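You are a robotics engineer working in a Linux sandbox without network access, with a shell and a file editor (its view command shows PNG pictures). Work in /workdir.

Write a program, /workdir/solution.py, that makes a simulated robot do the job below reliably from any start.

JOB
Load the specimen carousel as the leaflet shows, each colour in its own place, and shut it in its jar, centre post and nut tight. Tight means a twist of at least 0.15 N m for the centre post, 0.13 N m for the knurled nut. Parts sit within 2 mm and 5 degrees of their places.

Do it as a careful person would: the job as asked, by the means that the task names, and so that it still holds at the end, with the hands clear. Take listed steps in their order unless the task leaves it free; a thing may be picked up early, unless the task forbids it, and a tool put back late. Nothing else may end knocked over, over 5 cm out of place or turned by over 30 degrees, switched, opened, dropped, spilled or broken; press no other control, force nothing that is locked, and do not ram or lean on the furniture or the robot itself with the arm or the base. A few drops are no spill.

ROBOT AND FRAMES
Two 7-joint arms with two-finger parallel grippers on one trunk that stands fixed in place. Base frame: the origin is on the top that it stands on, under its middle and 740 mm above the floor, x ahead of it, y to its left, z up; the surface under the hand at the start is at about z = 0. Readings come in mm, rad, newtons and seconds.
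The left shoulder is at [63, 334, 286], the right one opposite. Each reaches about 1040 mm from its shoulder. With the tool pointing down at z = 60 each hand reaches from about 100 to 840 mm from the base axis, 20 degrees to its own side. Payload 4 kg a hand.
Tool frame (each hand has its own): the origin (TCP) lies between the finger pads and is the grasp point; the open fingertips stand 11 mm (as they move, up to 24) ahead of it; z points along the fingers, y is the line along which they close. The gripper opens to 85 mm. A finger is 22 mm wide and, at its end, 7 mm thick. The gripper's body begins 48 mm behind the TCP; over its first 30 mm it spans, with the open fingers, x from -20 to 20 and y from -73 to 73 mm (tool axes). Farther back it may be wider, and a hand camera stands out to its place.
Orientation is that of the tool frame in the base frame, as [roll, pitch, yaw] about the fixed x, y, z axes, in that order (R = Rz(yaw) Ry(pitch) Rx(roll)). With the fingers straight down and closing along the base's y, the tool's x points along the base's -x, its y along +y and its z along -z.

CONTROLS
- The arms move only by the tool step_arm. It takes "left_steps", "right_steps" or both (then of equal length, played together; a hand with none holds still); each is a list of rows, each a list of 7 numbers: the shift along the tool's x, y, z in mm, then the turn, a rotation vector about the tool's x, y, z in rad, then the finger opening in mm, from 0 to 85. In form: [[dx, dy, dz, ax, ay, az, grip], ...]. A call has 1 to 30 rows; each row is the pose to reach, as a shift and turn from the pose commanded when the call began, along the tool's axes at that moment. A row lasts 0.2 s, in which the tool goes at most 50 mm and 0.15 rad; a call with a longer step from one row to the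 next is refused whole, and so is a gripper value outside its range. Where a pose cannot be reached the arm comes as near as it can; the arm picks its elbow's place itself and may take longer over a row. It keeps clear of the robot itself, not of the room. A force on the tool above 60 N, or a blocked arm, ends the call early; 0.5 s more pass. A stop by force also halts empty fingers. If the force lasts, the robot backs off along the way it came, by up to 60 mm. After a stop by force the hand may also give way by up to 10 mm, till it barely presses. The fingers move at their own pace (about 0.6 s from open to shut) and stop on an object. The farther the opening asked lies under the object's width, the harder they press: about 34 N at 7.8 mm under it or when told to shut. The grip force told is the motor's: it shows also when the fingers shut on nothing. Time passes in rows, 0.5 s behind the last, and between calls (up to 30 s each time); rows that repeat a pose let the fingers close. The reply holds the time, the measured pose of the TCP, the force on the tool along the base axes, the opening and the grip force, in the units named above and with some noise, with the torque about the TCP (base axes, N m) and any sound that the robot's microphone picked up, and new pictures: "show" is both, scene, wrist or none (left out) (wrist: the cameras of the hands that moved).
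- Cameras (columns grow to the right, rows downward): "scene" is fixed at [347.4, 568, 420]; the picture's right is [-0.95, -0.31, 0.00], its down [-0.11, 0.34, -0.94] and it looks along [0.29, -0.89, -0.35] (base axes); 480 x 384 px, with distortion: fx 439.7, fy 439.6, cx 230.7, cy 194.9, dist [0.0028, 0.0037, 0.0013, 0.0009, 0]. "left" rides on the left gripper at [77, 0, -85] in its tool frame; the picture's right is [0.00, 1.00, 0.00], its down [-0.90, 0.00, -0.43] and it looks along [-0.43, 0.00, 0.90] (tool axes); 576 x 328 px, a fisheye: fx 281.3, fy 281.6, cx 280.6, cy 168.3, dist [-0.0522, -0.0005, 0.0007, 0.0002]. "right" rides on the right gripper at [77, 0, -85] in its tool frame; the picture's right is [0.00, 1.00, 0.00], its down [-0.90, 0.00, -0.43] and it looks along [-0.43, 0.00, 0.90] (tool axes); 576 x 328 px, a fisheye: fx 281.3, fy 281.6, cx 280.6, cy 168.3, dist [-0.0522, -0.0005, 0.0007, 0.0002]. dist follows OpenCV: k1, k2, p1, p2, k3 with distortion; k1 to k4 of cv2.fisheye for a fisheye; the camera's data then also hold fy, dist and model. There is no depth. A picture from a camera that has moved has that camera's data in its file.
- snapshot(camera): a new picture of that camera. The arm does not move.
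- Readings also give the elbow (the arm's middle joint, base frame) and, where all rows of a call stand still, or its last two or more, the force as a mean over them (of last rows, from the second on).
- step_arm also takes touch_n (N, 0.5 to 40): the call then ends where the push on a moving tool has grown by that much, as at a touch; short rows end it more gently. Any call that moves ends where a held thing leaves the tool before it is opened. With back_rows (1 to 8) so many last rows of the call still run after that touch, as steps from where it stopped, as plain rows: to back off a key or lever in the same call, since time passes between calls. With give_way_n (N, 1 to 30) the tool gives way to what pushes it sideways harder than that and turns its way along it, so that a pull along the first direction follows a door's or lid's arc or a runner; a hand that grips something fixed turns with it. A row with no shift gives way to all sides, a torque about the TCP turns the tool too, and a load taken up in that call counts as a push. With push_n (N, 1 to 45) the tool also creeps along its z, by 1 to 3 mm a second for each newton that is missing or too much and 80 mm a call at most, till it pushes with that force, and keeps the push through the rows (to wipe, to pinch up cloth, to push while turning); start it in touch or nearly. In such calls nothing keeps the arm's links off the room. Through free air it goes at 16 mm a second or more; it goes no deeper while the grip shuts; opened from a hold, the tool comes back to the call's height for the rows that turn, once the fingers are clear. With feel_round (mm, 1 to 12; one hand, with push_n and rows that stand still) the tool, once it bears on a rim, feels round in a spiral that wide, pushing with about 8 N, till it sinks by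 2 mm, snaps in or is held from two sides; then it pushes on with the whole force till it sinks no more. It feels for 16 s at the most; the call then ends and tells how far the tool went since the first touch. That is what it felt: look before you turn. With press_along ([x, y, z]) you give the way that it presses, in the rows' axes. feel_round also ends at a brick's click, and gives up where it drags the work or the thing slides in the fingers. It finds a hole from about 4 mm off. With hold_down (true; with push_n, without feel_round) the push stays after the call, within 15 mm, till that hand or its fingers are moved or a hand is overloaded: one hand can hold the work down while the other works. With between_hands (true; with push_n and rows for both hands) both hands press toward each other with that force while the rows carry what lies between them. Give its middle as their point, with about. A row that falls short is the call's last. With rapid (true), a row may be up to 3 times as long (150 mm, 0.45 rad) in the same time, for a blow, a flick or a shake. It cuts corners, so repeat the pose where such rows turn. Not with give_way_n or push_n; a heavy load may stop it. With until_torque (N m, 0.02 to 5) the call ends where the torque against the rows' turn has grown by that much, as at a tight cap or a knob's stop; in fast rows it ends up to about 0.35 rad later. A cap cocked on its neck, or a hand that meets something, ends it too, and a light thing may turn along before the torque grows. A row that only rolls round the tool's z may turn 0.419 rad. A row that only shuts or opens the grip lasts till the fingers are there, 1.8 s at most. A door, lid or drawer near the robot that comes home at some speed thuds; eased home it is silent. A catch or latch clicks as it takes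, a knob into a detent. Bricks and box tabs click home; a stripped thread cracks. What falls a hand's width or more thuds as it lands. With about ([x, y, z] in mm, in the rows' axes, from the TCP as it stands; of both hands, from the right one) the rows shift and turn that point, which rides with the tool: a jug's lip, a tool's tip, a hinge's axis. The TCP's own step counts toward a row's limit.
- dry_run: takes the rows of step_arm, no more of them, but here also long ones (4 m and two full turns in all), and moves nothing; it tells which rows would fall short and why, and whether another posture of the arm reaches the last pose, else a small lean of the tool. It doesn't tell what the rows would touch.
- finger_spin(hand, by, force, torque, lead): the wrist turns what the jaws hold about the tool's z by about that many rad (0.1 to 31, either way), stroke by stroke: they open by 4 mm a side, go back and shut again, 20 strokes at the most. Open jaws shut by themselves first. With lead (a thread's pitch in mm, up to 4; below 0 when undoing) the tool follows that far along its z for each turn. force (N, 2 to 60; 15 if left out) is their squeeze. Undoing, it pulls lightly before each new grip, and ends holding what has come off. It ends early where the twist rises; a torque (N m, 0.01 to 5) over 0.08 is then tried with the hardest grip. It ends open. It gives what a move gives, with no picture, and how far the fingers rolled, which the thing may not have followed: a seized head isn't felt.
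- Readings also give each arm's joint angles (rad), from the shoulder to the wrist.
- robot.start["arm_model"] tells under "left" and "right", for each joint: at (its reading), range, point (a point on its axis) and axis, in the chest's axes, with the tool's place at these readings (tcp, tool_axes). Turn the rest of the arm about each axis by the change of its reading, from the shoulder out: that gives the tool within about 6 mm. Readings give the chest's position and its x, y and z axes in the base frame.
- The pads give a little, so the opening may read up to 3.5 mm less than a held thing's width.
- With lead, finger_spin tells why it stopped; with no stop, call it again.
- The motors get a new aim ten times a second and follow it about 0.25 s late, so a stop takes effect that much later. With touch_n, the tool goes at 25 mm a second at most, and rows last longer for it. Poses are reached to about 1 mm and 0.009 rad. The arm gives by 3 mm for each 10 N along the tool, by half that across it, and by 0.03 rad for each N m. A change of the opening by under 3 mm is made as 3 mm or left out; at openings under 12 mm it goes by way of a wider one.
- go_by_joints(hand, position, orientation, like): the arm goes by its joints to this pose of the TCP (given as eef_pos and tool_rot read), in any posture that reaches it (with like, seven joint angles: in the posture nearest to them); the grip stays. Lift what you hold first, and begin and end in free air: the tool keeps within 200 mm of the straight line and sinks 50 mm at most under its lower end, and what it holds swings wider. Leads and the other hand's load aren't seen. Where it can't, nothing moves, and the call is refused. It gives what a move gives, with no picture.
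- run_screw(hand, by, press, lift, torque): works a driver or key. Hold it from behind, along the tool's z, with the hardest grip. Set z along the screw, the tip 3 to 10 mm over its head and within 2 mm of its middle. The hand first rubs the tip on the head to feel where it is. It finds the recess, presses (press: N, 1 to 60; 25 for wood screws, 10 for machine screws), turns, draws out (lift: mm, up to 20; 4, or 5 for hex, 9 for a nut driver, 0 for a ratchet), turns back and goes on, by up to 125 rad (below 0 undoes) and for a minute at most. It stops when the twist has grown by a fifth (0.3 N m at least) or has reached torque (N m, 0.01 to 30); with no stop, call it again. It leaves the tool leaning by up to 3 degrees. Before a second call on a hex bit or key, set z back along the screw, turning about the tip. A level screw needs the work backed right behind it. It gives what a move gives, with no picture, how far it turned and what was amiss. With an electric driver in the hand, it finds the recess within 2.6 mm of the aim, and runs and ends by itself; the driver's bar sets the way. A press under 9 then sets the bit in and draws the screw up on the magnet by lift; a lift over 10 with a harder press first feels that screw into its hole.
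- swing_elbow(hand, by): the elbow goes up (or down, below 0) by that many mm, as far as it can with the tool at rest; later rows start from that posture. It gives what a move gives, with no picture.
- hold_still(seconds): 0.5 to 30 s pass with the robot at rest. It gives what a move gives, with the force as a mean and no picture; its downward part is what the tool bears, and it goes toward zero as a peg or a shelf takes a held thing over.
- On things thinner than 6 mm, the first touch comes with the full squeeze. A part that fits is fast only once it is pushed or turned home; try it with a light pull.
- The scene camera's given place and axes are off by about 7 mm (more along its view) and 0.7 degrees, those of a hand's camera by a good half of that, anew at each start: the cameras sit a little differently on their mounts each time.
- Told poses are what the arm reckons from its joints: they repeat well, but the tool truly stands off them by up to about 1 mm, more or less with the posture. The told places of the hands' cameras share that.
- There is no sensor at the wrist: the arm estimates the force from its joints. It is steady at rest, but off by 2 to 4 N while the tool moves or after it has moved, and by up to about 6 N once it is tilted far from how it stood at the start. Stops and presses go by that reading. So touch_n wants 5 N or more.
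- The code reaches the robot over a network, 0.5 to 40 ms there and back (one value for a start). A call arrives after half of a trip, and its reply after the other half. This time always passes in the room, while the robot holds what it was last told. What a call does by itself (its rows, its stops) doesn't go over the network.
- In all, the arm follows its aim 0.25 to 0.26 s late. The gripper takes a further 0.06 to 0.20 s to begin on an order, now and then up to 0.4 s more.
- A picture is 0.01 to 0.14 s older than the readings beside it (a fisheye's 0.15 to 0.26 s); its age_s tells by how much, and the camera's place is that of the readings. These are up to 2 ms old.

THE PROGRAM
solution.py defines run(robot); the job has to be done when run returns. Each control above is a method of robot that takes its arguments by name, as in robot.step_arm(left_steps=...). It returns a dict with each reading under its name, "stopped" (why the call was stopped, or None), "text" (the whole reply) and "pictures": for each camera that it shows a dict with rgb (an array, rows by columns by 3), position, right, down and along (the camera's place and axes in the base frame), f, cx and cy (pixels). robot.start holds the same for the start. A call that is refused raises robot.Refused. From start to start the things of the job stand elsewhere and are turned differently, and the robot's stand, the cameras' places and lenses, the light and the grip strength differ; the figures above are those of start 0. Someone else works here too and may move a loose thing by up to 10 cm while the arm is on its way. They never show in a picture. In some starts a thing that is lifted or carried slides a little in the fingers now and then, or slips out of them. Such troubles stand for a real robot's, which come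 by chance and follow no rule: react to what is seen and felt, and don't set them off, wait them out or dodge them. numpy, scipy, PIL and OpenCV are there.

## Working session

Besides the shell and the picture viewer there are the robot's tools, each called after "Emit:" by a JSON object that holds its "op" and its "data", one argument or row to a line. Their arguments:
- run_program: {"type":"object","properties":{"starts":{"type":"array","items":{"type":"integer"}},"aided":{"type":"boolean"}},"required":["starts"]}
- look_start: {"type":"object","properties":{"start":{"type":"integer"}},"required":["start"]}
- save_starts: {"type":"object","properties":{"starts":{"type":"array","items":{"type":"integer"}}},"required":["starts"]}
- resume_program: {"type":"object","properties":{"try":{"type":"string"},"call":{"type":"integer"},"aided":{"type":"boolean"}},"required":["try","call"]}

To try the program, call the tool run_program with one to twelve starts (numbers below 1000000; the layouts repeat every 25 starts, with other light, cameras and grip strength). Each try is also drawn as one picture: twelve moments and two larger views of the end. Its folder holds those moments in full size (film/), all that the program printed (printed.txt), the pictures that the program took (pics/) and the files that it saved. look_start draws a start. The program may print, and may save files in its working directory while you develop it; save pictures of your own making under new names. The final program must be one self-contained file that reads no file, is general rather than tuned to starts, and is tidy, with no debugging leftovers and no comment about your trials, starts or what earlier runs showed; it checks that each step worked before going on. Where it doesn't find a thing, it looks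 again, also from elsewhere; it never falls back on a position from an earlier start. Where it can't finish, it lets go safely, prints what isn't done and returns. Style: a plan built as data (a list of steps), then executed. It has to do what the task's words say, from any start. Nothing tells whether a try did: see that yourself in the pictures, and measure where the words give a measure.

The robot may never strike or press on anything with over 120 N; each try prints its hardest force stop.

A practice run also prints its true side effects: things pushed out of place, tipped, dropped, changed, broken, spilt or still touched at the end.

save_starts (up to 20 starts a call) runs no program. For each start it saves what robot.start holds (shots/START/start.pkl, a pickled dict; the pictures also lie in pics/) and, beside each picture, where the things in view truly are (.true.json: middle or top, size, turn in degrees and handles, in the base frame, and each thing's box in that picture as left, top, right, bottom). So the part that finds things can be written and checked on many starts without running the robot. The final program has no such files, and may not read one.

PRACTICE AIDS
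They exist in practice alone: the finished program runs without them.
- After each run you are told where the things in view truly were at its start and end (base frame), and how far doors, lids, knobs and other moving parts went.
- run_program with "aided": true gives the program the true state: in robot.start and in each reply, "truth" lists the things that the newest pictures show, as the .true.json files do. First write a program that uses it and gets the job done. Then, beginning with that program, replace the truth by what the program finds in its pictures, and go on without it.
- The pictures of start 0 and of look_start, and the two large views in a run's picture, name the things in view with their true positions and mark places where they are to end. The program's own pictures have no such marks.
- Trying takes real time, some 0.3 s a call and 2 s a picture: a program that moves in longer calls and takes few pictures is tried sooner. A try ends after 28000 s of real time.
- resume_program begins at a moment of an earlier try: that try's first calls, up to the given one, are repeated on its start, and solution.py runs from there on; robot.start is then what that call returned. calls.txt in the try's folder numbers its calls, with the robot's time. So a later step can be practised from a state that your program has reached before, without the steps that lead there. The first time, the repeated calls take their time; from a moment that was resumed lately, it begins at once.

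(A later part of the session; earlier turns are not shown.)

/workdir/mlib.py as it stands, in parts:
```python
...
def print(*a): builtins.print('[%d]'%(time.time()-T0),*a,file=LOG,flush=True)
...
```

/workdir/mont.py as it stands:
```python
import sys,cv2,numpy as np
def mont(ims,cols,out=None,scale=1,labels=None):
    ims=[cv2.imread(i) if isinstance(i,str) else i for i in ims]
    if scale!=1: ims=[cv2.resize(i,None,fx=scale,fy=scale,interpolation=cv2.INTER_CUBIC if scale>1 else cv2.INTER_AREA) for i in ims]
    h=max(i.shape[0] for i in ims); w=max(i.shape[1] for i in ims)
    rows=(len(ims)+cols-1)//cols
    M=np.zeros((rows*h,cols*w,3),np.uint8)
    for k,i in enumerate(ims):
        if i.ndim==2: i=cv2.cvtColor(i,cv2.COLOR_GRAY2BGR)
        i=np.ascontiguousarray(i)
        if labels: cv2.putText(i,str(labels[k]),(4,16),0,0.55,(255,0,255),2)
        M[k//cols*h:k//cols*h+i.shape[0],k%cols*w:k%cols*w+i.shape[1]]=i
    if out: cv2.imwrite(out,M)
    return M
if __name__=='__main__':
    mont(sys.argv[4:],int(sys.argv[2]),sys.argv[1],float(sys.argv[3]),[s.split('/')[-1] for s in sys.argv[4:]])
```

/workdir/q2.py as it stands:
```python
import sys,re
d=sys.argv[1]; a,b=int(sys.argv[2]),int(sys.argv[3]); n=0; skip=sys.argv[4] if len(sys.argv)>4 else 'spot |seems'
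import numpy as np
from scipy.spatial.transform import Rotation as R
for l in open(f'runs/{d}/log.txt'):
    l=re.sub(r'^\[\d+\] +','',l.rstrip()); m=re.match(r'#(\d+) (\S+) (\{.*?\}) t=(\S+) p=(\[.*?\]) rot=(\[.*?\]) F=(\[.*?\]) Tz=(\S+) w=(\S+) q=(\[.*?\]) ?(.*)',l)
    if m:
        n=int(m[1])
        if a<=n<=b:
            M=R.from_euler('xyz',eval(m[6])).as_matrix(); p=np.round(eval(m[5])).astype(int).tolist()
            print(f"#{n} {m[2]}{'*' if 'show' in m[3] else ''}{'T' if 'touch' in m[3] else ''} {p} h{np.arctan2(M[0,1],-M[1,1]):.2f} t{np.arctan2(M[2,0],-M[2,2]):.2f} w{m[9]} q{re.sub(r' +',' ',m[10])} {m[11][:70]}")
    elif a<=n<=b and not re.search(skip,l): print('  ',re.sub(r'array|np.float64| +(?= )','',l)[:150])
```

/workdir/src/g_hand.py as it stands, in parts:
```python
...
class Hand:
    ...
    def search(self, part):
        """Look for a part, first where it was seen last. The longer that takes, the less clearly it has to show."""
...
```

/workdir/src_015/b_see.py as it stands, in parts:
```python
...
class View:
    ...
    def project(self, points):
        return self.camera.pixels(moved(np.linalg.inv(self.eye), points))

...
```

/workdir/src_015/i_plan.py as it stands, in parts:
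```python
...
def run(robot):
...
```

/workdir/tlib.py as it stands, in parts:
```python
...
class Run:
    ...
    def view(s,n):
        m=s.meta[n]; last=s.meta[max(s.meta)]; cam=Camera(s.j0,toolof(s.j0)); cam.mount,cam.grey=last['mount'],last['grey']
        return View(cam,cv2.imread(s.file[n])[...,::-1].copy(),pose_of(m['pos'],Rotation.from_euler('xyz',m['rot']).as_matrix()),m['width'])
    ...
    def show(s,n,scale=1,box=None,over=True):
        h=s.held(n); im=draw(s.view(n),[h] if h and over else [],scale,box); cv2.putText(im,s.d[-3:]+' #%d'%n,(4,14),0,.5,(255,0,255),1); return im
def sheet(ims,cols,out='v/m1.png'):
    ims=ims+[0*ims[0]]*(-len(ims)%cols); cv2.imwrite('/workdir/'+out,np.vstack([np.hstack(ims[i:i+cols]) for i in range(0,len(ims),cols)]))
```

Emit:
{"op": "run_program", "data": {
  "starts": [500,501,502,503,504,505,506,507,508,509,510,511]
}}

```text
start 500: the program ran to its end; ended at 761 s after 193 calls; force stops 0; side effects: none; picture: runs/016_start500/film.png
truly, at the start (base frame, mm): jar base middle [568.0, -354.0, 28.0], turned 134.0 degrees; carousel plate middle [386.0, -203.0, 12.0], turned 161.0 degrees; small mount middle [842.0, -364.0, 10.0], turned 117.0 degrees; grounding collar middle [925.0, -427.0, 5.0], turned 114.0 degrees; small mount middle [790.0, -346.0, 10.0], turned 113.0 degrees; grounding collar middle [763.0, -292.0, 5.0], turned 127.0 degrees; small mount middle [874.0, -402.0, 10.0], turned 117.0 degrees; grounding collar middle [859.0, -309.0, 5.0], turned 135.0 degrees; pin stub middle [496.0, -55.0, 13.0], turned 147.0 degrees; pin stub middle [522.0, -15.0, 13.0], turned 147.0 degrees; pin stub middle [416.0, -3.0, 13.0], turned 147.0 degrees; pin stub middle [442.0, 37.0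, 13.0], turned 147.0 degrees; pin stub middle [603.0, -68.0, 13.0], turned 147.0 degrees; pin stub middle [536.0, -82.0, 13.0], turned 147.0 degrees; pin stub middle [482.0, 11.0, 13.0], turned 147.0 degrees; pin stub middle [456.0, -29.0, 13.0], turned 147.0 degrees
truly, at the end (base frame, mm): jar base middle [568.0, -354.0, 28.0], turned 134.0 degrees; carousel plate middle [568.0, -353.0, 32.0], turned 134.0 degrees; small mount middle [544.0, -377.0, 33.0], turned 135.0 degrees; grounding collar middle [544.0, -377.0, 39.0], turned 134.0 degrees; small mount middle [602.0, -363.0, 33.0], turned 110.0 degrees; grounding collar middle [560.0, -321.0, 39.0], turned 74.0 degrees; small mount middle [560.0, -320.0, 33.0], turned 73.0 degrees; grounding collar middle [602.0, -363.0, 39.0], turned 131.0 degrees; pin stub middle [521.0, -399.0, 31.0], turned 146.0 degrees; pin stub middle [503.0, -363.0, 31.0], turned 108.0 degrees; pin stub middle [510.0, -322.0, 31.0], turned 104.0 degrees; pin stub middle [539.0, -294.0, 31.0], turned 66.0 degrees; pin stub middle [580.0, -289.0, 31.0], turned 155.0 degrees; pin stub middle [616.0, -308.0, 31.0], turned 131.0 degrees; pin stub middle [633.0, -344.0, 31.0], turned 106.0 degrees; pin stub middle [627.0, -385.0, 31.0], turned 73.0 degrees
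The carousel is loaded and shut in its jar.

start 501: the program ran to its end; ended at 863 s after 203 calls; force stops 0; side effects: none; picture: runs/016_start501/film.png
truly, at the start (base frame, mm): jar base middle [541.0, -340.0, 28.0], turned 142.0 degrees; carousel plate middle [329.0, -142.0, 12.0], turned 168.0 degrees; small mount middle [781.0, -423.0, 10.0], turned 140.0 degrees; grounding collar middle [920.0, -480.0, 5.0], turned 122.0 degrees; small mount middle [745.0, -372.0, 10.0], turned 121.0 degrees; grounding collar middle [856.0, -366.0, 5.0], turned 137.0 degrees; small mount middle [881.0, -515.0, 10.0], turned 108.0 degrees; grounding collar middle [832.0, -288.0, 5.0], turned 141.0 degrees; pin stub middle [487.0, -33.0, 13.0], turned 141.0 degrees; pin stub middle [517.0, 4.0, 13.0], turned 141.0 degrees; pin stub middle [412.0, 27.0, 13.0], turned 141.0 degrees; pin stub middle [442.0, 65.0, 13.0], turned 141.0 degrees; pin stub middle [592.0, -56.0, 13.0], turned 141.0 degrees; pin stub middle [524.0, -63.0, 13.0], turned 141.0 degrees; pin stub middle [479.0, 34.0, 13.0], turned 141.0 degrees; pin stub middle [449.0, -3.0, 13.0], turned 141.0 degrees
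truly, at the end (base frame, mm): jar base middle [540.0, -340.0, 28.0], turned 142.0 degrees; carousel plate middle [541.0, -339.0, 32.0], turned 142.0 degrees; small mount middle [520.0, -366.0, 33.0], turned -171.0 degrees; grounding collar middle [520.0, -366.0, 39.0], turned 97.0 degrees; small mount middle [574.0, -344.0, 33.0], turned 123.0 degrees; grounding collar middle [527.0, -307.0, 39.0], turned 100.0 degrees; small mount middle [527.0, -308.0, 33.0], turned 104.0 degrees; grounding collar middle [574.0, -343.0, 39.0], turned 136.0 degrees; pin stub middle [500.0, -391.0, 31.0], turned 148.0 degrees; pin stub middle [477.0, -358.0, 31.0], turned 101.0 degrees; pin stub middle [478.0, -317.0, 31.0], turned 97.0 degrees; pin stub middle [504.0, -285.0, 31.0], turned 61.0 degrees; pin stub middle [543.0, -273.0, 31.0], turned 150.0 degrees; pin stub middle [581.0, -287.0, 31.0], turned 115.0 degrees; pin stub middle [604.0, -321.0, 31.0], turned 111.0 degrees; pin stub middle [602.0, -362.0, 31.0], turned 77.0 degrees
The carousel is loaded and shut in its jar.

start 502: the program ran to its end; ended at 824 s after 211 calls; force stops 0; side effects: none; picture: runs/016_start502/film.png
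truly, at the start (base frame, mm): jar base middle [557.0, -357.0, 28.0], turned 146.0 degrees; carousel plate middle [321.0, -126.0, 12.0], turned 146.0 degrees; small mount middle [828.0, -425.0, 10.0], turned 123.0 degrees; grounding collar middle [895.0, -504.0, 5.0], turned 119.0 degrees; small mount middle [783.0, -398.0, 10.0], turned 113.0 degrees; grounding collar middle [750.0, -318.0, 5.0], turned 131.0 degrees; small mount middle [927.0, -389.0, 10.0], turned 119.0 degrees; grounding collar middle [755.0, -229.0, 5.0], turned 112.0 degrees; pin stub middle [485.0, -68.0, 13.0], turned 132.0 degrees; pin stub middle [521.0, -36.0, 13.0], turned 132.0 degrees; pin stub middle [421.0, 3.0, 13.0], turned 132.0 degrees; pin stub middle [456.0, 36.0, 13.0], turned 132.0 degrees; pin stub middle [585.0, -107.0, 13.0], turned 132.0 degrees; pin stub middle [517.0, -104.0, 13.0], turned 132.0 degrees; pin stub middle [488.0, 0.0, 13.0], turned 132.0 degrees; pin stub middle [453.0, -32.0, 13.0], turned 132.0 degrees
truly, at the end (base frame, mm): jar base middle [557.0, -357.0, 28.0], turned 145.0 degrees; carousel plate middle [556.0, -357.0, 32.0], turned 145.0 degrees; small mount middle [537.0, -385.0, 33.0], turned 64.0 degrees; grounding collar middle [537.0, -385.0, 39.0], turned 163.0 degrees; small mount middle [591.0, -360.0, 33.0], turned 95.0 degrees; grounding collar middle [591.0, -360.0, 39.0], turned 125.0 degrees; small mount middle [542.0, -326.0, 33.0], turned 105.0 degrees; grounding collar middle [542.0, -326.0, 39.0], turned 64.0 degrees; pin stub middle [518.0, -411.0, 31.0], turned 152.0 degrees; pin stub middle [494.0, -379.0, 31.0], turned 93.0 degrees; pin stub middle [494.0, -338.0, 31.0], turned 88.0 degrees; pin stub middle [517.0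, -304.0, 31.0], turned 62.0 degrees; pin stub middle [555.0, -291.0, 31.0], turned 154.0 degrees; pin stub middle [594.0, -303.0, 31.0], turned 109.0 degrees; pin stub middle [619.0, -335.0, 31.0], turned 104.0 degrees; pin stub middle [620.0, -376.0, 31.0], turned 71.0 degrees
put the red mount in its place: the fingers didn't get hold of the red mount
put the red mount in its place: the fingers didn't get hold of the red mount
The carousel is loaded and shut in its jar.

start 503: the program ran to its end; ended at 1271 s after 338 calls; force stops 0; side effects: none; picture: runs/016_start503/film.png
truly, at the start (base frame, mm): jar base middle [555.0, -336.0, 28.0], turned 135.0 degrees; carousel plate middle [320.0, -126.0, 12.0], turned 162.0 degrees; small mount middle [660.0, -442.0, 10.0], turned 143.0 degrees; grounding collar middle [921.0, -432.0, 5.0], turned 141.0 degrees; small mount middle [806.0, -410.0, 10.0], turned 125.0 degrees; grounding collar middle [871.0, -392.0, 5.0], turned 147.0 degrees; small mount middle [863.0, -480.0, 10.0], turned 127.0 degrees; grounding collar middle [751.0, -258.0, 5.0], turned 101.0 degrees; pin stub middle [478.0, -62.0, 13.0], turned 132.0 degrees; pin stub middle [514.0, -30.0, 13.0], turned 132.0 degrees; pin stub middle [414.0, 9.0, 13.0], turned 132.0 degrees; pin stub middle [450.0, 41.0, 13.0], turned 132.0 degrees; pin stub middle [578.0, -102.0, 13.0], turned 132.0 degrees; pin stub middle [510.0, -98.0, 13.0], turned 132.0 degrees; pin stub middle [482.0, 6.0, 13.0], turned 132.0 degrees; pin stub middle [446.0, -27.0, 13.0], turned 132.0 degrees
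truly, at the end (base frame, mm): jar base middle [555.0, -336.0, 28.0], turned 135.0 degrees; carousel plate middle [555.0, -336.0, 32.0], turned 135.0 degrees; small mount middle [532.0, -359.0, 33.0], turned -173.0 degrees; grounding collar middle [547.0, -303.0, 39.0], turned 101.0 degrees; small mount middle [588.0, -345.0, 33.0], turned 123.0 degrees; grounding collar middle [589.0, -345.0, 39.0], turned 150.0 degrees; small mount middle [547.0, -303.0, 33.0], turned 72.0 degrees; grounding collar middle [532.0, -360.0, 39.0], turned 111.0 degrees; pin stub middle [509.0, -382.0, 31.0], turned 136.0 degrees; pin stub middle [490.0, -346.0, 31.0], turned 100.0 degrees; pin stub middle [497.0, -305.0, 31.0], turned 81.0 degrees; pin stub middle [525.0, -276.0, 31.0], turned 60.0 degrees; pin stub middle [567.0, -271.0, 31.0], turned 144.0 degrees; pin stub middle [602.0, -289.0, 31.0], turned 109.0 degrees; pin stub middle [621.0, -326.0, 31.0], turned 94.0 degrees; pin stub middle [614.0, -366.0, 31.0], turned 60.0 degrees
put the red mount in its place: the red mount slipped out of the fingers
put the black stub in its place: the fingers didn't get hold of the black stub
put the black stub in its place: the fingers didn't get hold of the black stub
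The carousel is loaded and shut in its jar.

start 504: the program ran to its end; ended at 772 s after 191 calls; force stops 0; side effects: none; picture: runs/016_start504/film.png
truly, at the start (base frame, mm): jar base middle [539.0, -368.0, 28.0], turned 133.0 degrees; carousel plate middle [316.0, -127.0, 12.0], turned 166.0 degrees; small mount middle [692.0, -411.0, 10.0], turned 113.0 degrees; grounding collar middle [934.0, -490.0, 5.0], turned 144.0 degrees; small mount middle [773.0, -391.0, 10.0], turned 121.0 degrees; grounding collar middle [773.0, -286.0, 5.0], turned 151.0 degrees; small mount middle [907.0, -410.0, 10.0], turned 122.0 degrees; grounding collar middle [846.0, -322.0, 5.0], turned 131.0 degrees; pin stub middle [482.0, -72.0, 13.0], turned 129.0 degrees; pin stub middle [519.0, -42.0, 13.0], turned 129.0 degrees; pin stub middle [422.0, 3.0, 13.0], turned 129.0 degrees; pin stub middle [459.0, 33.0, 13.0], turned 129.0 degrees; pin stub middle [579.0, -117.0, 13.0], turned 129.0 degrees; pin stub middle [512.0, -109.0, 13.0], turned 129.0 degrees; pin stub middle [489.0, -4.0, 13.0], turned 129.0 degrees; pin stub middle [452.0, -34.0, 13.0], turned 129.0 degrees
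truly, at the end (base frame, mm): jar base middle [540.0, -368.0, 28.0], turned 133.0 degrees; carousel plate middle [539.0, -369.0, 32.0], turned 134.0 degrees; small mount middle [516.0, -392.0, 33.0], turned 145.0 degrees; grounding collar middle [573.0, -378.0, 39.0], turned 121.0 degrees; small mount middle [573.0, -378.0, 33.0], turned 123.0 degrees; grounding collar middle [530.0, -335.0, 39.0], turned 99.0 degrees; small mount middle [531.0, -335.0, 33.0], turned 78.0 degrees; grounding collar middle [516.0, -393.0, 39.0], turned 147.0 degrees; pin stub middle [492.0, -415.0, 31.0], turned 139.0 degrees; pin stub middle [474.0, -379.0, 31.0], turned 92.0 degrees; pin stub middle [481.0, -339.0, 31.0], turned 85.0 degrees; pin stub middle [510.0, -310.0, 31.0], turned 50.0 degrees; pin stub middle [550.0, -304.0, 31.0], turned 141.0 degrees; pin stub middle [587.0, -322.0, 31.0], turned 113.0 degrees; pin stub middle [605.0, -359.0, 31.0], turned 88.0 degrees; pin stub middle [598.0, -400.0, 31.0], turned 63.0 degrees
The carousel is loaded and shut in its jar.

start 505: the program ran to its end; ended at 872 s after 253 calls; force stops 0; side effects: none; picture: runs/016_start505/film.png
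truly, at the start (base frame, mm): jar base middle [580.0, -325.0, 28.0], turned 136.0 degrees; carousel plate middle [409.0, -132.0, 12.0], turned 140.0 degrees; small mount middle [793.0, -416.0, 10.0], turned 146.0 degrees; grounding collar middle [1001.0, -434.0, 5.0], turned 102.0 degrees; small mount middle [744.0, -376.0, 10.0], turned 120.0 degrees; grounding collar middle [867.0, -271.0, 5.0], turned 134.0 degrees; small mount middle [933.0, -456.0, 10.0], turned 169.0 degrees; grounding collar middle [919.0, -342.0, 5.0], turned 108.0 degrees; pin stub middle [518.0, -65.0, 13.0], turned 134.0 degrees; pin stub middle [553.0, -32.0, 13.0], turned 134.0 degrees; pin stub middle [452.0, 4.0, 13.0], turned 134.0 degrees; pin stub middle [487.0, 38.0, 13.0], turned 134.0 degrees; pin stub middle [619.0, -102.0, 13.0], turned 134.0 degrees; pin stub middle [551.0, -100.0, 13.0], turned 134.0 degrees; pin stub middle [520.0, 3.0, 13.0], turned 134.0 degrees; pin stub middle [485.0, -30.0, 13.0], turned 134.0 degrees
truly, at the end (base frame, mm): jar base middle [580.0, -325.0, 28.0], turned 136.0 degrees; carousel plate middle [580.0, -324.0, 32.0], turned 135.0 degrees; small mount middle [556.0, -349.0, 33.0], turned 170.0 degrees; grounding collar middle [572.0, -292.0, 39.0], turned 32.0 degrees; small mount middle [613.0, -333.0, 33.0], turned 123.0 degrees; grounding collar middle [612.0, -333.0, 39.0], turned 130.0 degrees; small mount middle [571.0, -292.0, 33.0], turned 111.0 degrees; grounding collar middle [556.0, -349.0, 39.0], turned 125.0 degrees; pin stub middle [533.0, -372.0, 31.0], turned 138.0 degrees; pin stub middle [514.0, -335.0, 31.0], turned 101.0 degrees; pin stub middle [521.0, -295.0, 31.0], turned 97.0 degrees; pin stub middle [550.0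, -266.0, 31.0], turned 60.0 degrees; pin stub middle [590.0, -260.0, 31.0], turned 148.0 degrees; pin stub middle [627.0, -277.0, 31.0], turned 114.0 degrees; pin stub middle [645.0, -314.0, 31.0], turned 99.0 degrees; pin stub middle [639.0, -354.0, 31.0], turned 66.0 degrees
The carousel is loaded and shut in its jar.

start 506: the program ran to its end; ended at 818 s after 216 calls; force stops 0; side effects: none; picture: runs/016_start506/film.png
truly, at the start (base frame, mm): jar base middle [518.0, -334.0, 28.0], turned 130.0 degrees; carousel plate middle [364.0, -151.0, 12.0], turned 147.0 degrees; small mount middle [814.0, -474.0, 10.0], turned 128.0 degrees; grounding collar middle [914.0, -390.0, 5.0], turned 126.0 degrees; small mount middle [709.0, -404.0, 10.0], turned 155.0 degrees; grounding collar middle [875.0, -337.0, 5.0], turned 143.0 degrees; small mount middle [881.0, -456.0, 10.0], turned 134.0 degrees; grounding collar middle [743.0, -268.0, 5.0], turned 117.0 degrees; pin stub middle [468.0, -52.0, 13.0], turned 142.0 degrees; pin stub middle [497.0, -14.0, 13.0], turned 142.0 degrees; pin stub middle [392.0, 7.0, 13.0], turned 142.0 degrees; pin stub middle [422.0, 45.0, 13.0], turned 142.0 degrees; pin stub middle [573.0, -73.0, 13.0], turned 142.0 degrees; pin stub middle [505.0, -81.0, 13.0], turned 142.0 degrees; pin stub middle [459.0, 16.0, 13.0], turned 142.0 degrees; pin stub middle [430.0, -22.0, 13.0], turned 142.0 degrees
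truly, at the end (base frame, mm): jar base middle [518.0, -333.0, 28.0], turned 130.0 degrees; carousel plate middle [518.0, -334.0, 32.0], turned 130.0 degrees; small mount middle [492.0, -355.0, 33.0], turned -149.0 degrees; grounding collar middle [512.0, -299.0, 39.0], turned 79.0 degrees; small mount middle [550.0, -345.0, 33.0], turned 161.0 degrees; grounding collar middle [492.0, -355.0, 39.0], turned 160.0 degrees; small mount middle [512.0, -300.0, 33.0], turned 86.0 degrees; grounding collar middle [549.0, -345.0, 39.0], turned 109.0 degrees; pin stub middle [468.0, -377.0, 31.0], turned 141.0 degrees; pin stub middle [452.0, -339.0, 31.0], turned 105.0 degrees; pin stub middle [462.0, -299.0, 31.0], turned 105.0 degrees; pin stub middle [494.0, -272.0, 31.0], turned 53.0 degrees; pin stub middle [534.0, -270.0, 31.0], turned 142.0 degrees; pin stub middle [569.0, -291.0, 31.0], turned 117.0 degrees; pin stub middle [584.0, -329.0, 31.0], turned 103.0 degrees; pin stub middle [574.0, -368.0, 31.0], turned 68.0 degrees
put the black mount's collar in its place: the black mount's collar slipped out of the fingers
The carousel is loaded and shut in its jar.

start 507: the program ran to its end; ended at 899 s after 218 calls; force stops 0; side effects: none; picture: runs/016_start507/film.png
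truly, at the start (base frame, mm): jar base middle [520.0, -320.0, 28.0], turned 147.0 degrees; carousel plate middle [357.0, -152.0, 12.0], turned 154.0 degrees; small mount middle [844.0, -312.0, 10.0], turned 99.0 degrees; grounding collar middle [932.0, -480.0, 5.0], turned 118.0 degrees; small mount middle [763.0, -298.0, 10.0], turned 152.0 degrees; grounding collar middle [906.0, -414.0, 5.0], turned 143.0 degrees; small mount middle [857.0, -449.0, 10.0], turned 125.0 degrees; grounding collar middle [867.0, -363.0, 5.0], turned 148.0 degrees; pin stub middle [507.0, -44.0, 13.0], turned 140.0 degrees; pin stub middle [538.0, -8.0, 13.0], turned 140.0 degrees; pin stub middle [434.0, 18.0, 13.0], turned 140.0 degrees; pin stub middle [465.0, 54.0, 13.0], turned 140.0 degrees; pin stub middle [611.0, -70.0, 13.0], turned 140.0 degrees; pin stub middle [543.0, -76.0, 13.0], turned 140.0 degrees; pin stub middle [501.0, 23.0, 13.0], turned 140.0 degrees; pin stub middle [470.0, -13.0, 13.0], turned 140.0 degrees
truly, at the end (base frame, mm): jar base middle [520.0, -320.0, 28.0], turned 147.0 degrees; carousel plate middle [520.0, -319.0, 32.0], turned 147.0 degrees; small mount middle [502.0, -348.0, 33.0], turned 124.0 degrees; grounding collar middle [554.0, -321.0, 39.0], turned 99.0 degrees; small mount middle [554.0, -321.0, 33.0], turned 151.0 degrees; grounding collar middle [505.0, -289.0, 39.0], turned 100.0 degrees; small mount middle [505.0, -289.0, 33.0], turned 79.0 degrees; grounding collar middle [502.0, -348.0, 39.0], turned 179.0 degrees; pin stub middle [485.0, -375.0, 31.0], turned 151.0 degrees; pin stub middle [458.0, -343.0, 31.0], turned 104.0 degrees; pin stub middle [457.0, -302.0, 31.0], turned 104.0 degrees; pin stub middle [479.0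, -268.0, 31.0], turned 68.0 degrees; pin stub middle [517.0, -253.0, 31.0], turned 154.0 degrees; pin stub middle [556.0, -264.0, 31.0], turned 119.0 degrees; pin stub middle [582.0, -296.0, 31.0], turned 115.0 degrees; pin stub middle [584.0, -336.0, 31.0], turned 81.0 degrees
put the black mount's collar in its place: the black mount's collar slipped out of the fingers
put the red mount's collar in its place: the red mount's collar slipped out of the fingers
The carousel is loaded and shut in its jar.

start 508: the program ran to its end; ended at 979 s after 248 calls; force stops 0; side effects: none; picture: runs/016_start508/film.png
truly, at the start (base frame, mm): jar base middle [549.0, -375.0, 28.0], turned 132.0 degrees; carousel plate middle [307.0, -136.0, 12.0], turned 144.0 degrees; small mount middle [825.0, -417.0, 10.0], turned 121.0 degrees; grounding collar middle [903.0, -409.0, 5.0], turned 131.0 degrees; small mount middle [691.0, -310.0, 10.0], turned 164.0 degrees; grounding collar middle [865.0, -358.0, 5.0], turned 143.0 degrees; small mount middle [855.0, -452.0, 10.0], turned 148.0 degrees; grounding collar middle [775.0, -238.0, 5.0], turned 114.0 degrees; pin stub middle [459.0, -64.0, 13.0], turned 123.0 degrees; pin stub middle [499.0, -37.0, 13.0], turned 123.0 degrees; pin stub middle [406.0, 17.0, 13.0], turned 123.0 degrees; pin stub middle [446.0, 43.0, 13.0], turned 123.0 degrees; pin stub middle [552.0, -118.0, 13.0], turned 123.0 degrees; pin stub middle [485.0, -104.0, 13.0], turned 123.0 degrees; pin stub middle [473.0, 3.0, 13.0], turned 123.0 degrees; pin stub middle [433.0, -24.0, 13.0], turned 123.0 degrees
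truly, at the end (base frame, mm): jar base middle [546.0, -376.0, 28.0], turned 134.0 degrees; carousel plate middle [547.0, -377.0, 32.0], turned 134.0 degrees; small mount middle [523.0, -401.0, 33.0], turned 110.0 degrees; grounding collar middle [539.0, -344.0, 39.0], turned 84.0 degrees; small mount middle [580.0, -386.0, 33.0], turned 156.0 degrees; grounding collar middle [523.0, -401.0, 39.0], turned 157.0 degrees; small mount middle [539.0, -344.0, 33.0], turned 178.0 degrees; grounding collar middle [580.0, -386.0, 39.0], turned 100.0 degrees; pin stub middle [499.0, -423.0, 31.0], turned -56.0 degrees; pin stub middle [482.0, -386.0, 31.0], turned 82.0 degrees; pin stub middle [489.0, -346.0, 31.0], turned 76.0 degrees; pin stub middle [518.0, -318.0, 31.0], turned 40.0 degrees; pin stub middle [559.0, -312.0, 31.0], turned 133.0 degrees; pin stub middle [594.0, -331.0, 31.0], turned 86.0 degrees; pin stub middle [612.0, -367.0, 31.0], turned 80.0 degrees; pin stub middle [605.0, -408.0, 31.0], turned 56.0 degrees
put the black mount in its place: the black mount doesn't show in its place
The carousel is loaded and shut in its jar.

start 509: the program ran to its end; ended at 801 s after 208 calls; force stops 0; side effects: none; picture: runs/016_start509/film.png
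truly, at the start (base frame, mm): jar base middle [538.0, -330.0, 28.0], turned 140.0 degrees; carousel plate middle [364.0, -158.0, 12.0], turned 162.0 degrees; small mount middle [766.0, -290.0, 10.0], turned 162.0 degrees; grounding collar middle [923.0, -427.0, 5.0], turned 133.0 degrees; small mount middle [812.0, -345.0, 10.0], turned 130.0 degrees; grounding collar middle [901.0, -361.0, 5.0], turned 137.0 degrees; small mount middle [847.0, -390.0, 10.0], turned 159.0 degrees; grounding collar middle [696.0, -370.0, 5.0], turned 114.0 degrees; pin stub middle [504.0, -75.0, 13.0], turned 131.0 degrees; pin stub middle [540.0, -44.0, 13.0], turned 131.0 degrees; pin stub middle [441.0, -3.0, 13.0], turned 131.0 degrees; pin stub middle [477.0, 29.0, 13.0], turned 131.0 degrees; pin stub middle [603.0, -116.0, 13.0], turned 131.0 degrees; pin stub middle [535.0, -111.0, 13.0], turned 131.0 degrees; pin stub middle [508.0, -7.0, 13.0], turned 131.0 degrees; pin stub middle [472.0, -39.0, 13.0], turned 131.0 degrees
truly, at the end (base frame, mm): jar base middle [538.0, -330.0, 28.0], turned 140.0 degrees; carousel plate middle [538.0, -331.0, 32.0], turned 140.0 degrees; small mount middle [516.0, -357.0, 33.0], turned -175.0 degrees; grounding collar middle [516.0, -357.0, 39.0], turned 156.0 degrees; small mount middle [572.0, -337.0, 33.0], turned 130.0 degrees; grounding collar middle [572.0, -337.0, 39.0], turned 124.0 degrees; small mount middle [527.0, -299.0, 33.0], turned 117.0 degrees; grounding collar middle [527.0, -299.0, 39.0], turned 71.0 degrees; pin stub middle [495.0, -381.0, 31.0], turned 145.0 degrees; pin stub middle [474.0, -346.0, 31.0], turned 98.0 degrees; pin stub middle [477.0, -305.0, 31.0], turned 94.0 degrees; pin stub middle [503.0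, -274.0, 31.0], turned 58.0 degrees; pin stub middle [543.0, -265.0, 31.0], turned 147.0 degrees; pin stub middle [581.0, -281.0, 31.0], turned 102.0 degrees; pin stub middle [602.0, -315.0, 31.0], turned 111.0 degrees; pin stub middle [598.0, -356.0, 31.0], turned 74.0 degrees
put the red mount's collar in its place: the red mount's collar slipped out of the fingers
The carousel is loaded and shut in its jar.

start 510: the program ran to its end; ended at 962 s after 237 calls; force stops 0; side effects: none; picture: runs/016_start510/film.png
truly, at the start (base frame, mm): jar base middle [590.0, -345.0, 28.0], turned 130.0 degrees; carousel plate middle [311.0, -128.0, 12.0], turned 160.0 degrees; small mount middle [796.0, -422.0, 10.0], turned 135.0 degrees; grounding collar middle [920.0, -422.0, 5.0], turned 132.0 degrees; small mount middle [738.0, -389.0, 10.0], turned 170.0 degrees; grounding collar middle [868.0, -350.0, 5.0], turned 131.0 degrees; small mount middle [833.0, -467.0, 10.0], turned 153.0 degrees; grounding collar middle [800.0, -294.0, 5.0], turned 170.0 degrees; pin stub middle [508.0, -94.0, 13.0], turned 137.0 degrees; pin stub middle [541.0, -59.0, 13.0], turned 137.0 degrees; pin stub middle [438.0, -29.0, 13.0], turned 137.0 degrees; pin stub middle [470.0, 6.0, 13.0], turned 137.0 degrees; pin stub middle [612.0, -123.0, 13.0], turned 137.0 degrees; pin stub middle [544.0, -126.0, 13.0], turned 137.0 degrees; pin stub middle [506.0, -26.0, 13.0], turned 137.0 degrees; pin stub middle [473.0, -61.0, 13.0], turned 137.0 degrees
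truly, at the end (base frame, mm): jar base middle [590.0, -345.0, 28.0], turned 130.0 degrees; carousel plate middle [590.0, -345.0, 32.0], turned 130.0 degrees; small mount middle [564.0, -367.0, 33.0], turned 157.0 degrees; grounding collar middle [565.0, -367.0, 39.0], turned 29.0 degrees; small mount middle [622.0, -357.0, 33.0], turned 172.0 degrees; grounding collar middle [623.0, -357.0, 39.0], turned 131.0 degrees; small mount middle [584.0, -312.0, 33.0], turned 76.0 degrees; grounding collar middle [584.0, -312.0, 39.0], turned 119.0 degrees; pin stub middle [539.0, -387.0, 31.0], turned 134.0 degrees; pin stub middle [525.0, -349.0, 31.0], turned 105.0 degrees; pin stub middle [534.0, -310.0, 31.0], turned 101.0 degrees; pin stub middle [565.0, -283.0, 31.0], turned 54.0 degrees; pin stub middle [606.0, -281.0, 31.0], turned 142.0 degrees; pin stub middle [641.0, -303.0, 31.0], turned 117.0 degrees; pin stub middle [656.0, -340.0, 31.0], turned 102.0 degrees; pin stub middle [646.0, -380.0, 31.0], turned 66.0 degrees
put the green mount's collar in its place: the green mount's collar slipped out of the fingers
put the green mount's collar in its place: the green mount's collar slipped out of the fingers
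The carousel is loaded and shut in its jar.

start 511: the program ran to its end; ended at 765 s after 198 calls; force stops 0; side effects: none; picture: runs/016_start511/film.png
truly, at the start (base frame, mm): jar base middle [585.0, -356.0, 28.0], turned 130.0 degrees; carousel plate middle [353.0, -162.0, 12.0], turned -169.0 degrees; small mount middle [817.0, -421.0, 10.0], turned 136.0 degrees; grounding collar middle [915.0, -413.0, 5.0], turned 153.0 degrees; small mount middle [707.0, -272.0, 10.0], turned 155.0 degrees; grounding collar middle [870.0, -344.0, 5.0], turned 109.0 degrees; small mount middle [857.0, -479.0, 10.0], turned 126.0 degrees; grounding collar middle [831.0, -294.0, 5.0], turned 134.0 degrees; pin stub middle [529.0, -81.0, 13.0], turned 140.0 degrees; pin stub middle [559.0, -44.0, 13.0], turned 140.0 degrees; pin stub middle [455.0, -19.0, 13.0], turned 140.0 degrees; pin stub middle [485.0, 17.0, 13.0], turned 140.0 degrees; pin stub middle [633.0, -105.0, 13.0], turned 140.0 degrees; pin stub middle [566.0, -111.0, 13.0], turned 140.0 degrees; pin stub middle [522.0, -13.0, 13.0], turned 140.0 degrees; pin stub middle [492.0, -50.0, 13.0], turned 140.0 degrees
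truly, at the end (base frame, mm): jar base middle [585.0, -356.0, 28.0], turned 130.0 degrees; carousel plate middle [585.0, -355.0, 32.0], turned 130.0 degrees; small mount middle [559.0, -378.0, 33.0], turned 140.0 degrees; grounding collar middle [617.0, -367.0, 39.0], turned 156.0 degrees; small mount middle [617.0, -367.0, 33.0], turned 146.0 degrees; grounding collar middle [559.0, -377.0, 39.0], turned 122.0 degrees; small mount middle [579.0, -322.0, 33.0], turned 18.0 degrees; grounding collar middle [580.0, -322.0, 39.0], turned 85.0 degrees; pin stub middle [534.0, -398.0, 31.0], turned 145.0 degrees; pin stub middle [519.0, -360.0, 31.0], turned 107.0 degrees; pin stub middle [528.0, -320.0, 31.0], turned 104.0 degrees; pin stub middle [560.0, -294.0, 31.0], turned 56.0 degrees; pin stub middle [601.0, -292.0, 31.0], turned 144.0 degrees; pin stub middle [635.0, -313.0, 31.0], turned 119.0 degrees; pin stub middle [651.0, -351.0, 31.0], turned 104.0 degrees; pin stub middle [641.0, -391.0, 31.0], turned 81.0 degrees
The carousel is loaded and shut in its jar.
```

```bash
cd /workdir; cp -r src src_016; ls runs/016_start500 runs/016_start500/film; python3 - <<'E'
import cv2,glob,numpy as np
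from tlib import *
ims=[]
for s in range(500,512):
    r=Run('016_start%d'%s); n=r.pics[-1]; v=r.view(n); c=r.meta[n]['base'][:3,3]+(0,0,40); p=v.project(c[None])[0]
    ims.append(r.show(n,1.5,(p[0],p[1],110),False))
sheet(ims,4)
E
```

```text
runs/016_start500:
calls.txt
film
film.png
log.txt
meta.pkl
pics
printed.txt
solution.py

runs/016_start500/film:
00_0s.png
01_26s.png
02_62s.png
03_87s.png
04_210s.png
05_251s.png
06_299s.png
07_352s.png
08_417s.png
09_495s.png
10_642s.png
11_761s.png
```

View /workdir/v/m1.png

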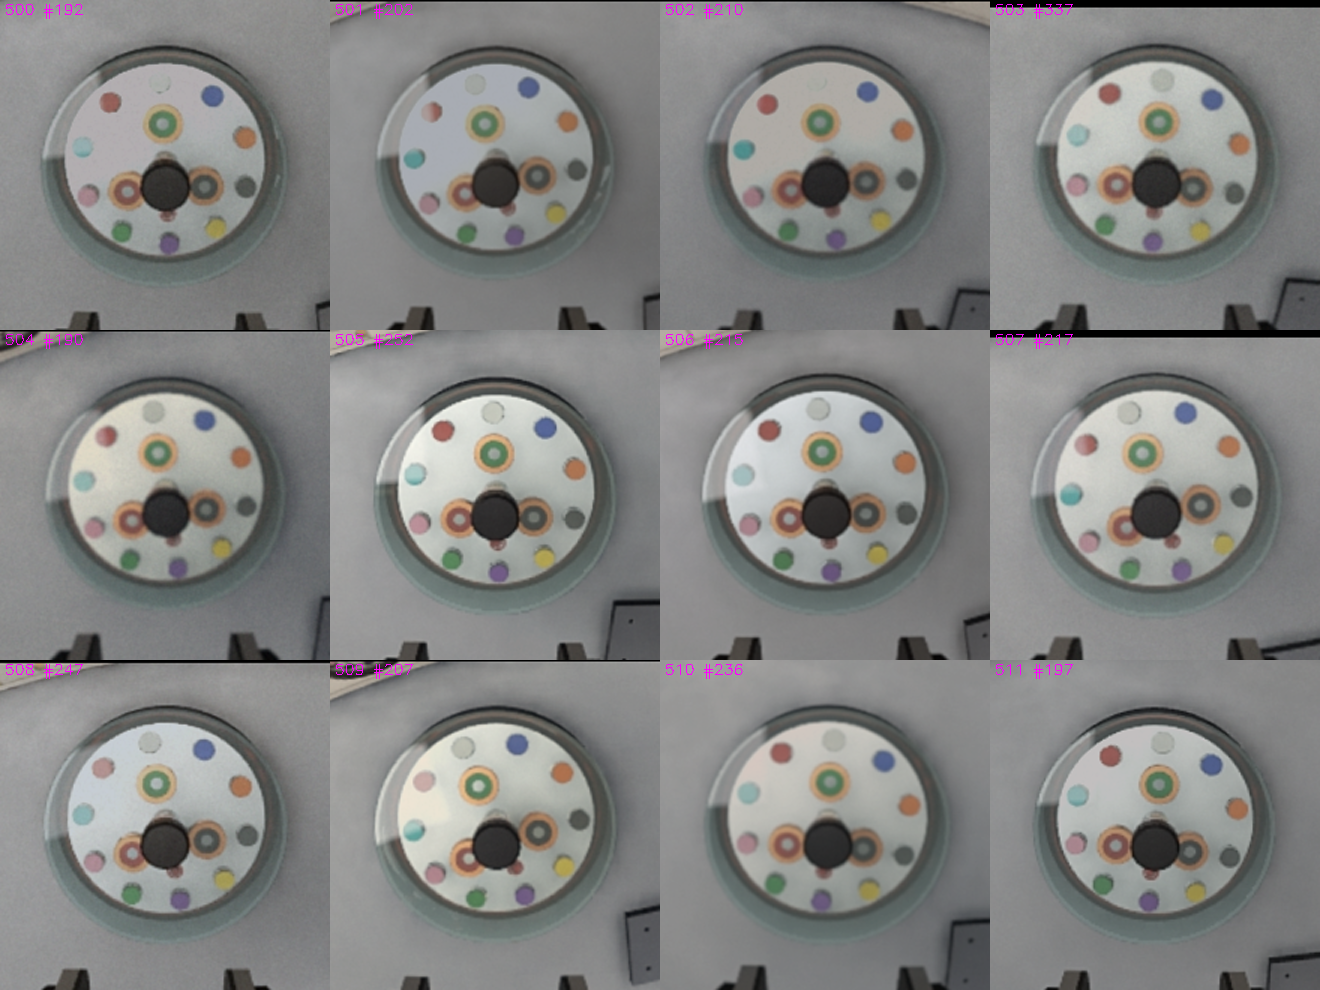

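View /workdir/runs/016_start503/film.png

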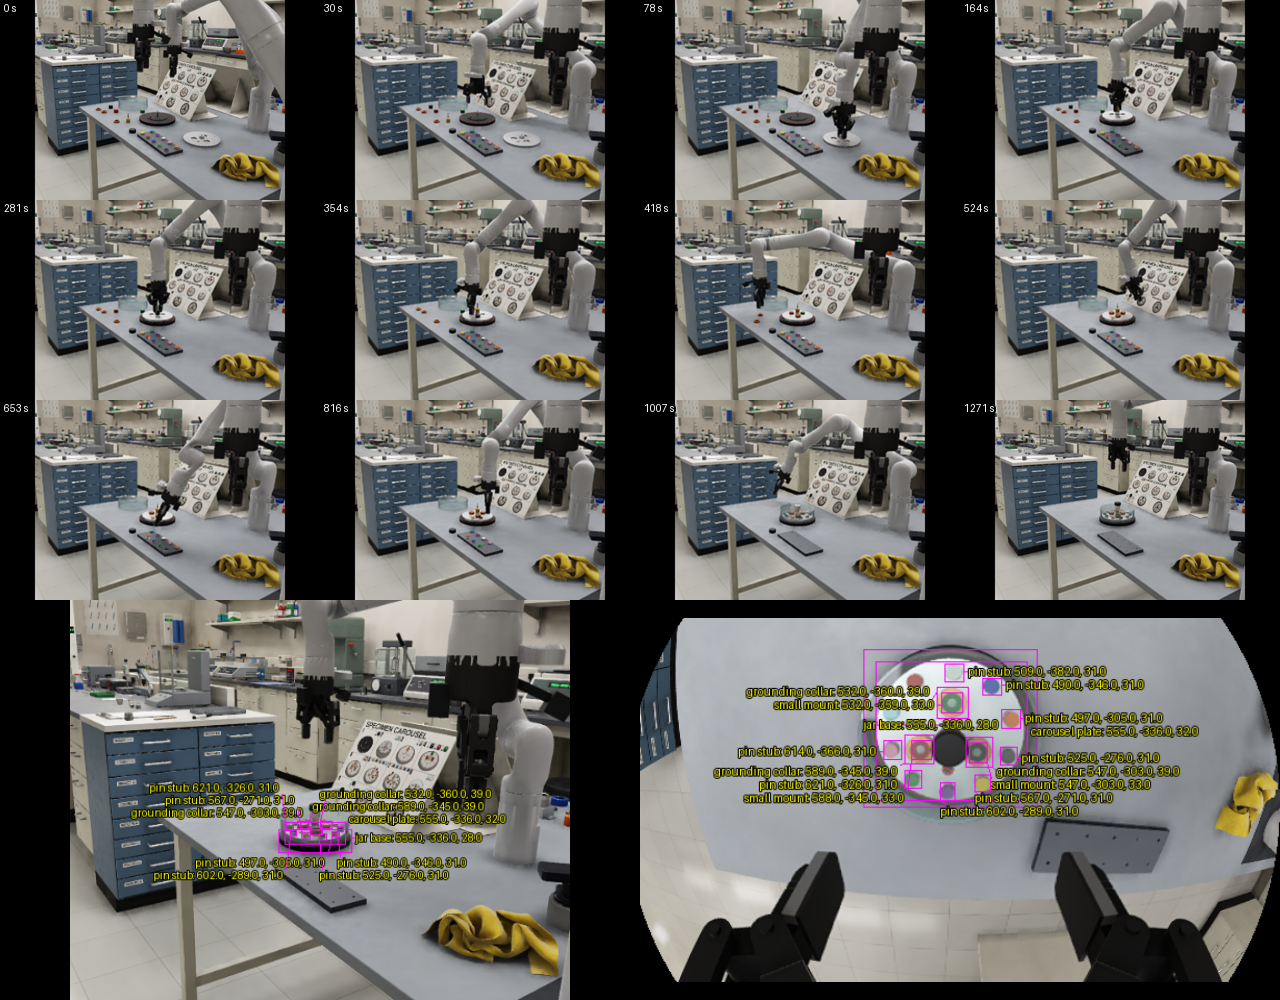

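```bash
cd /workdir && cat > inc.py <<'E'
import sys,re
# context before each TROUBLE: python3 inc.py RUN [lines before] [lines after] [regex]
d=sys.argv[1]; nb=int(sys.argv[2]) if len(sys.argv)>2 else 6; na=int(sys.argv[3]) if len(sys.argv)>3 else 0; pat=sys.argv[4] if len(sys.argv)>4 else 'TROUBLE'
import subprocess
L=[re.sub(r' q\[.*?\]','',l) for l in subprocess.run(['python3','q2.py',d,'0','9999'],capture_output=True,text=True).stdout.split('\n')]
keep=sorted({j for i,l in enumerate(L) if re.search(pat,l) for j in range(max(i-nb,0),min(i+na+1,len(L)))})
print('--',d)
for j in keep: print(L[j][:135])
E
for s in 506 507 509 510; do python3 inc.py 016_start$s 7 0| grep -v "measure\|^#.*\*.* w4[12]"; done
```

```text
-- 016_start506
#69 step[4]* [755, -393, 74] h-0.08 t0.48 w38.8/0 
   grasp black mount's collar [ 758.89 -393.13 25.22 -0.09 0. ] width 30.0 opening 42.0
#71 step[10]T [760, -393, 26] h-0.09 t-0.00 w42.0/0 
#72 step[1] [760, -393, 26] h-0.09 t-0.00 w29.6/45 
#73 step[20]* [703, -371, 47] h-0.29 t0.00 w0.0/33 stopped in row 5 (right hand): the held thing left the tool; the comma
   TROUBLE the black mount's collar slipped out of the fingers
-- 016_start507
   grasp black mount's collar [ 903.43 -411.52 27.62 -0.09 0.47] width 30.0 opening 42.0
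#70 step[9]T [903, -413, 27] h-0.10 t0.47 w42.5/0 
#71 step[1] [903, -413, 28] h-0.10 t0.47 w30.4/28 
   aside black mount's collar [ 757.5 -377.79 27.6 -0.41 0.47] rest 0.00
#72 step[11]* [758, -379, 50] h-0.42 t0.47 w0.0/22 stopped in row 10 (right hand): the held thing left the tool; the comm
   TROUBLE the black mount's collar slipped out of the fingers
   grasp red mount's collar [ 927.75 -476.56 27.38 -0.34 0.58] width 30.0 opening 42.0
#93 step[9]T [927, -478, 27] h-0.34 t0.57 w42.0/0 
#94 step[1] [927, -478, 27] h-0.34 t0.58 w29.7/27 
   aside red mount's collar [ 756.15 -377.36 27.1 -0.41 0.58] rest 0.00
#95 step[13]* [866, -445, 48] h-0.37 t0.58 w0.0/20 stopped in row 5 (right hand): the held thing left the tool; the comma
   TROUBLE the red mount's collar slipped out of the fingers
-- 016_start509
   grasp red mount's collar [ 897.54 -361.53 27.62 -0.03 0.47] width 30.0 opening 42.0
#78 step[9]T [897, -360, 28] h-0.03 t0.47 w42.5/0 
#79 step[1] [896, -361, 28] h-0.03 t0.47 w29.4/27 
   aside red mount's collar [ 744.09 -360.49 27.51 -0.04 0.47] rest 0.00
#80 step[11]* [845, -361, 49] h-0.03 t0.48 w0.0/20 stopped in row 4 (right hand): the held thing left the tool; the comma
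   TROUBLE the red mount's collar slipped out of the fingers
-- 016_start510
#101 step[4]* [737, -405, 72] h-0.10 t0.53 w38.7/0 
   grasp green mount's collar [ 741.62 -405.63 25.22 -0.1 0. ] width 30.0 opening 42.0
#103 step[9]T [741, -406, 24] h-0.11 t-0.00 w42.0/0 
#104 step[1] [741, -406, 26] h-0.10 t0.00 w29.7/25 
#105 step[17]* [701, -396, 74] h-0.02 t0.00 w0.0/18 stopped in row 5 (right hand): the held thing left the tool; the comma
   TROUBLE the green mount's collar slipped out of the fingers
#125 swin[0] [708, -302, 85] h-0.99 t-0.28 w35.6/0 right hand out of reach, approached as far as the arm can: row 1
#126 step[5]* [718, -322, 66] h-1.32 t-0.52 w35.6/0 
#127 step[10]T [712, -298, 27] h-1.33 t-0.52 w35.6/0 
#128 step[1] [712, -299, 27] h-1.34 t-0.52 w29.9/26 
   aside green mount's collar [ 708.25 -273.19 22.38 -1.32 1.05] rest 0.00
#129 step[16]* [711, -293, 54] h-1.34 t-0.23 w0.0/20 stopped in row 5 (right hand): the held thing left the tool; the comma
   TROUBLE the green mount's collar slipped out of the fingers
```

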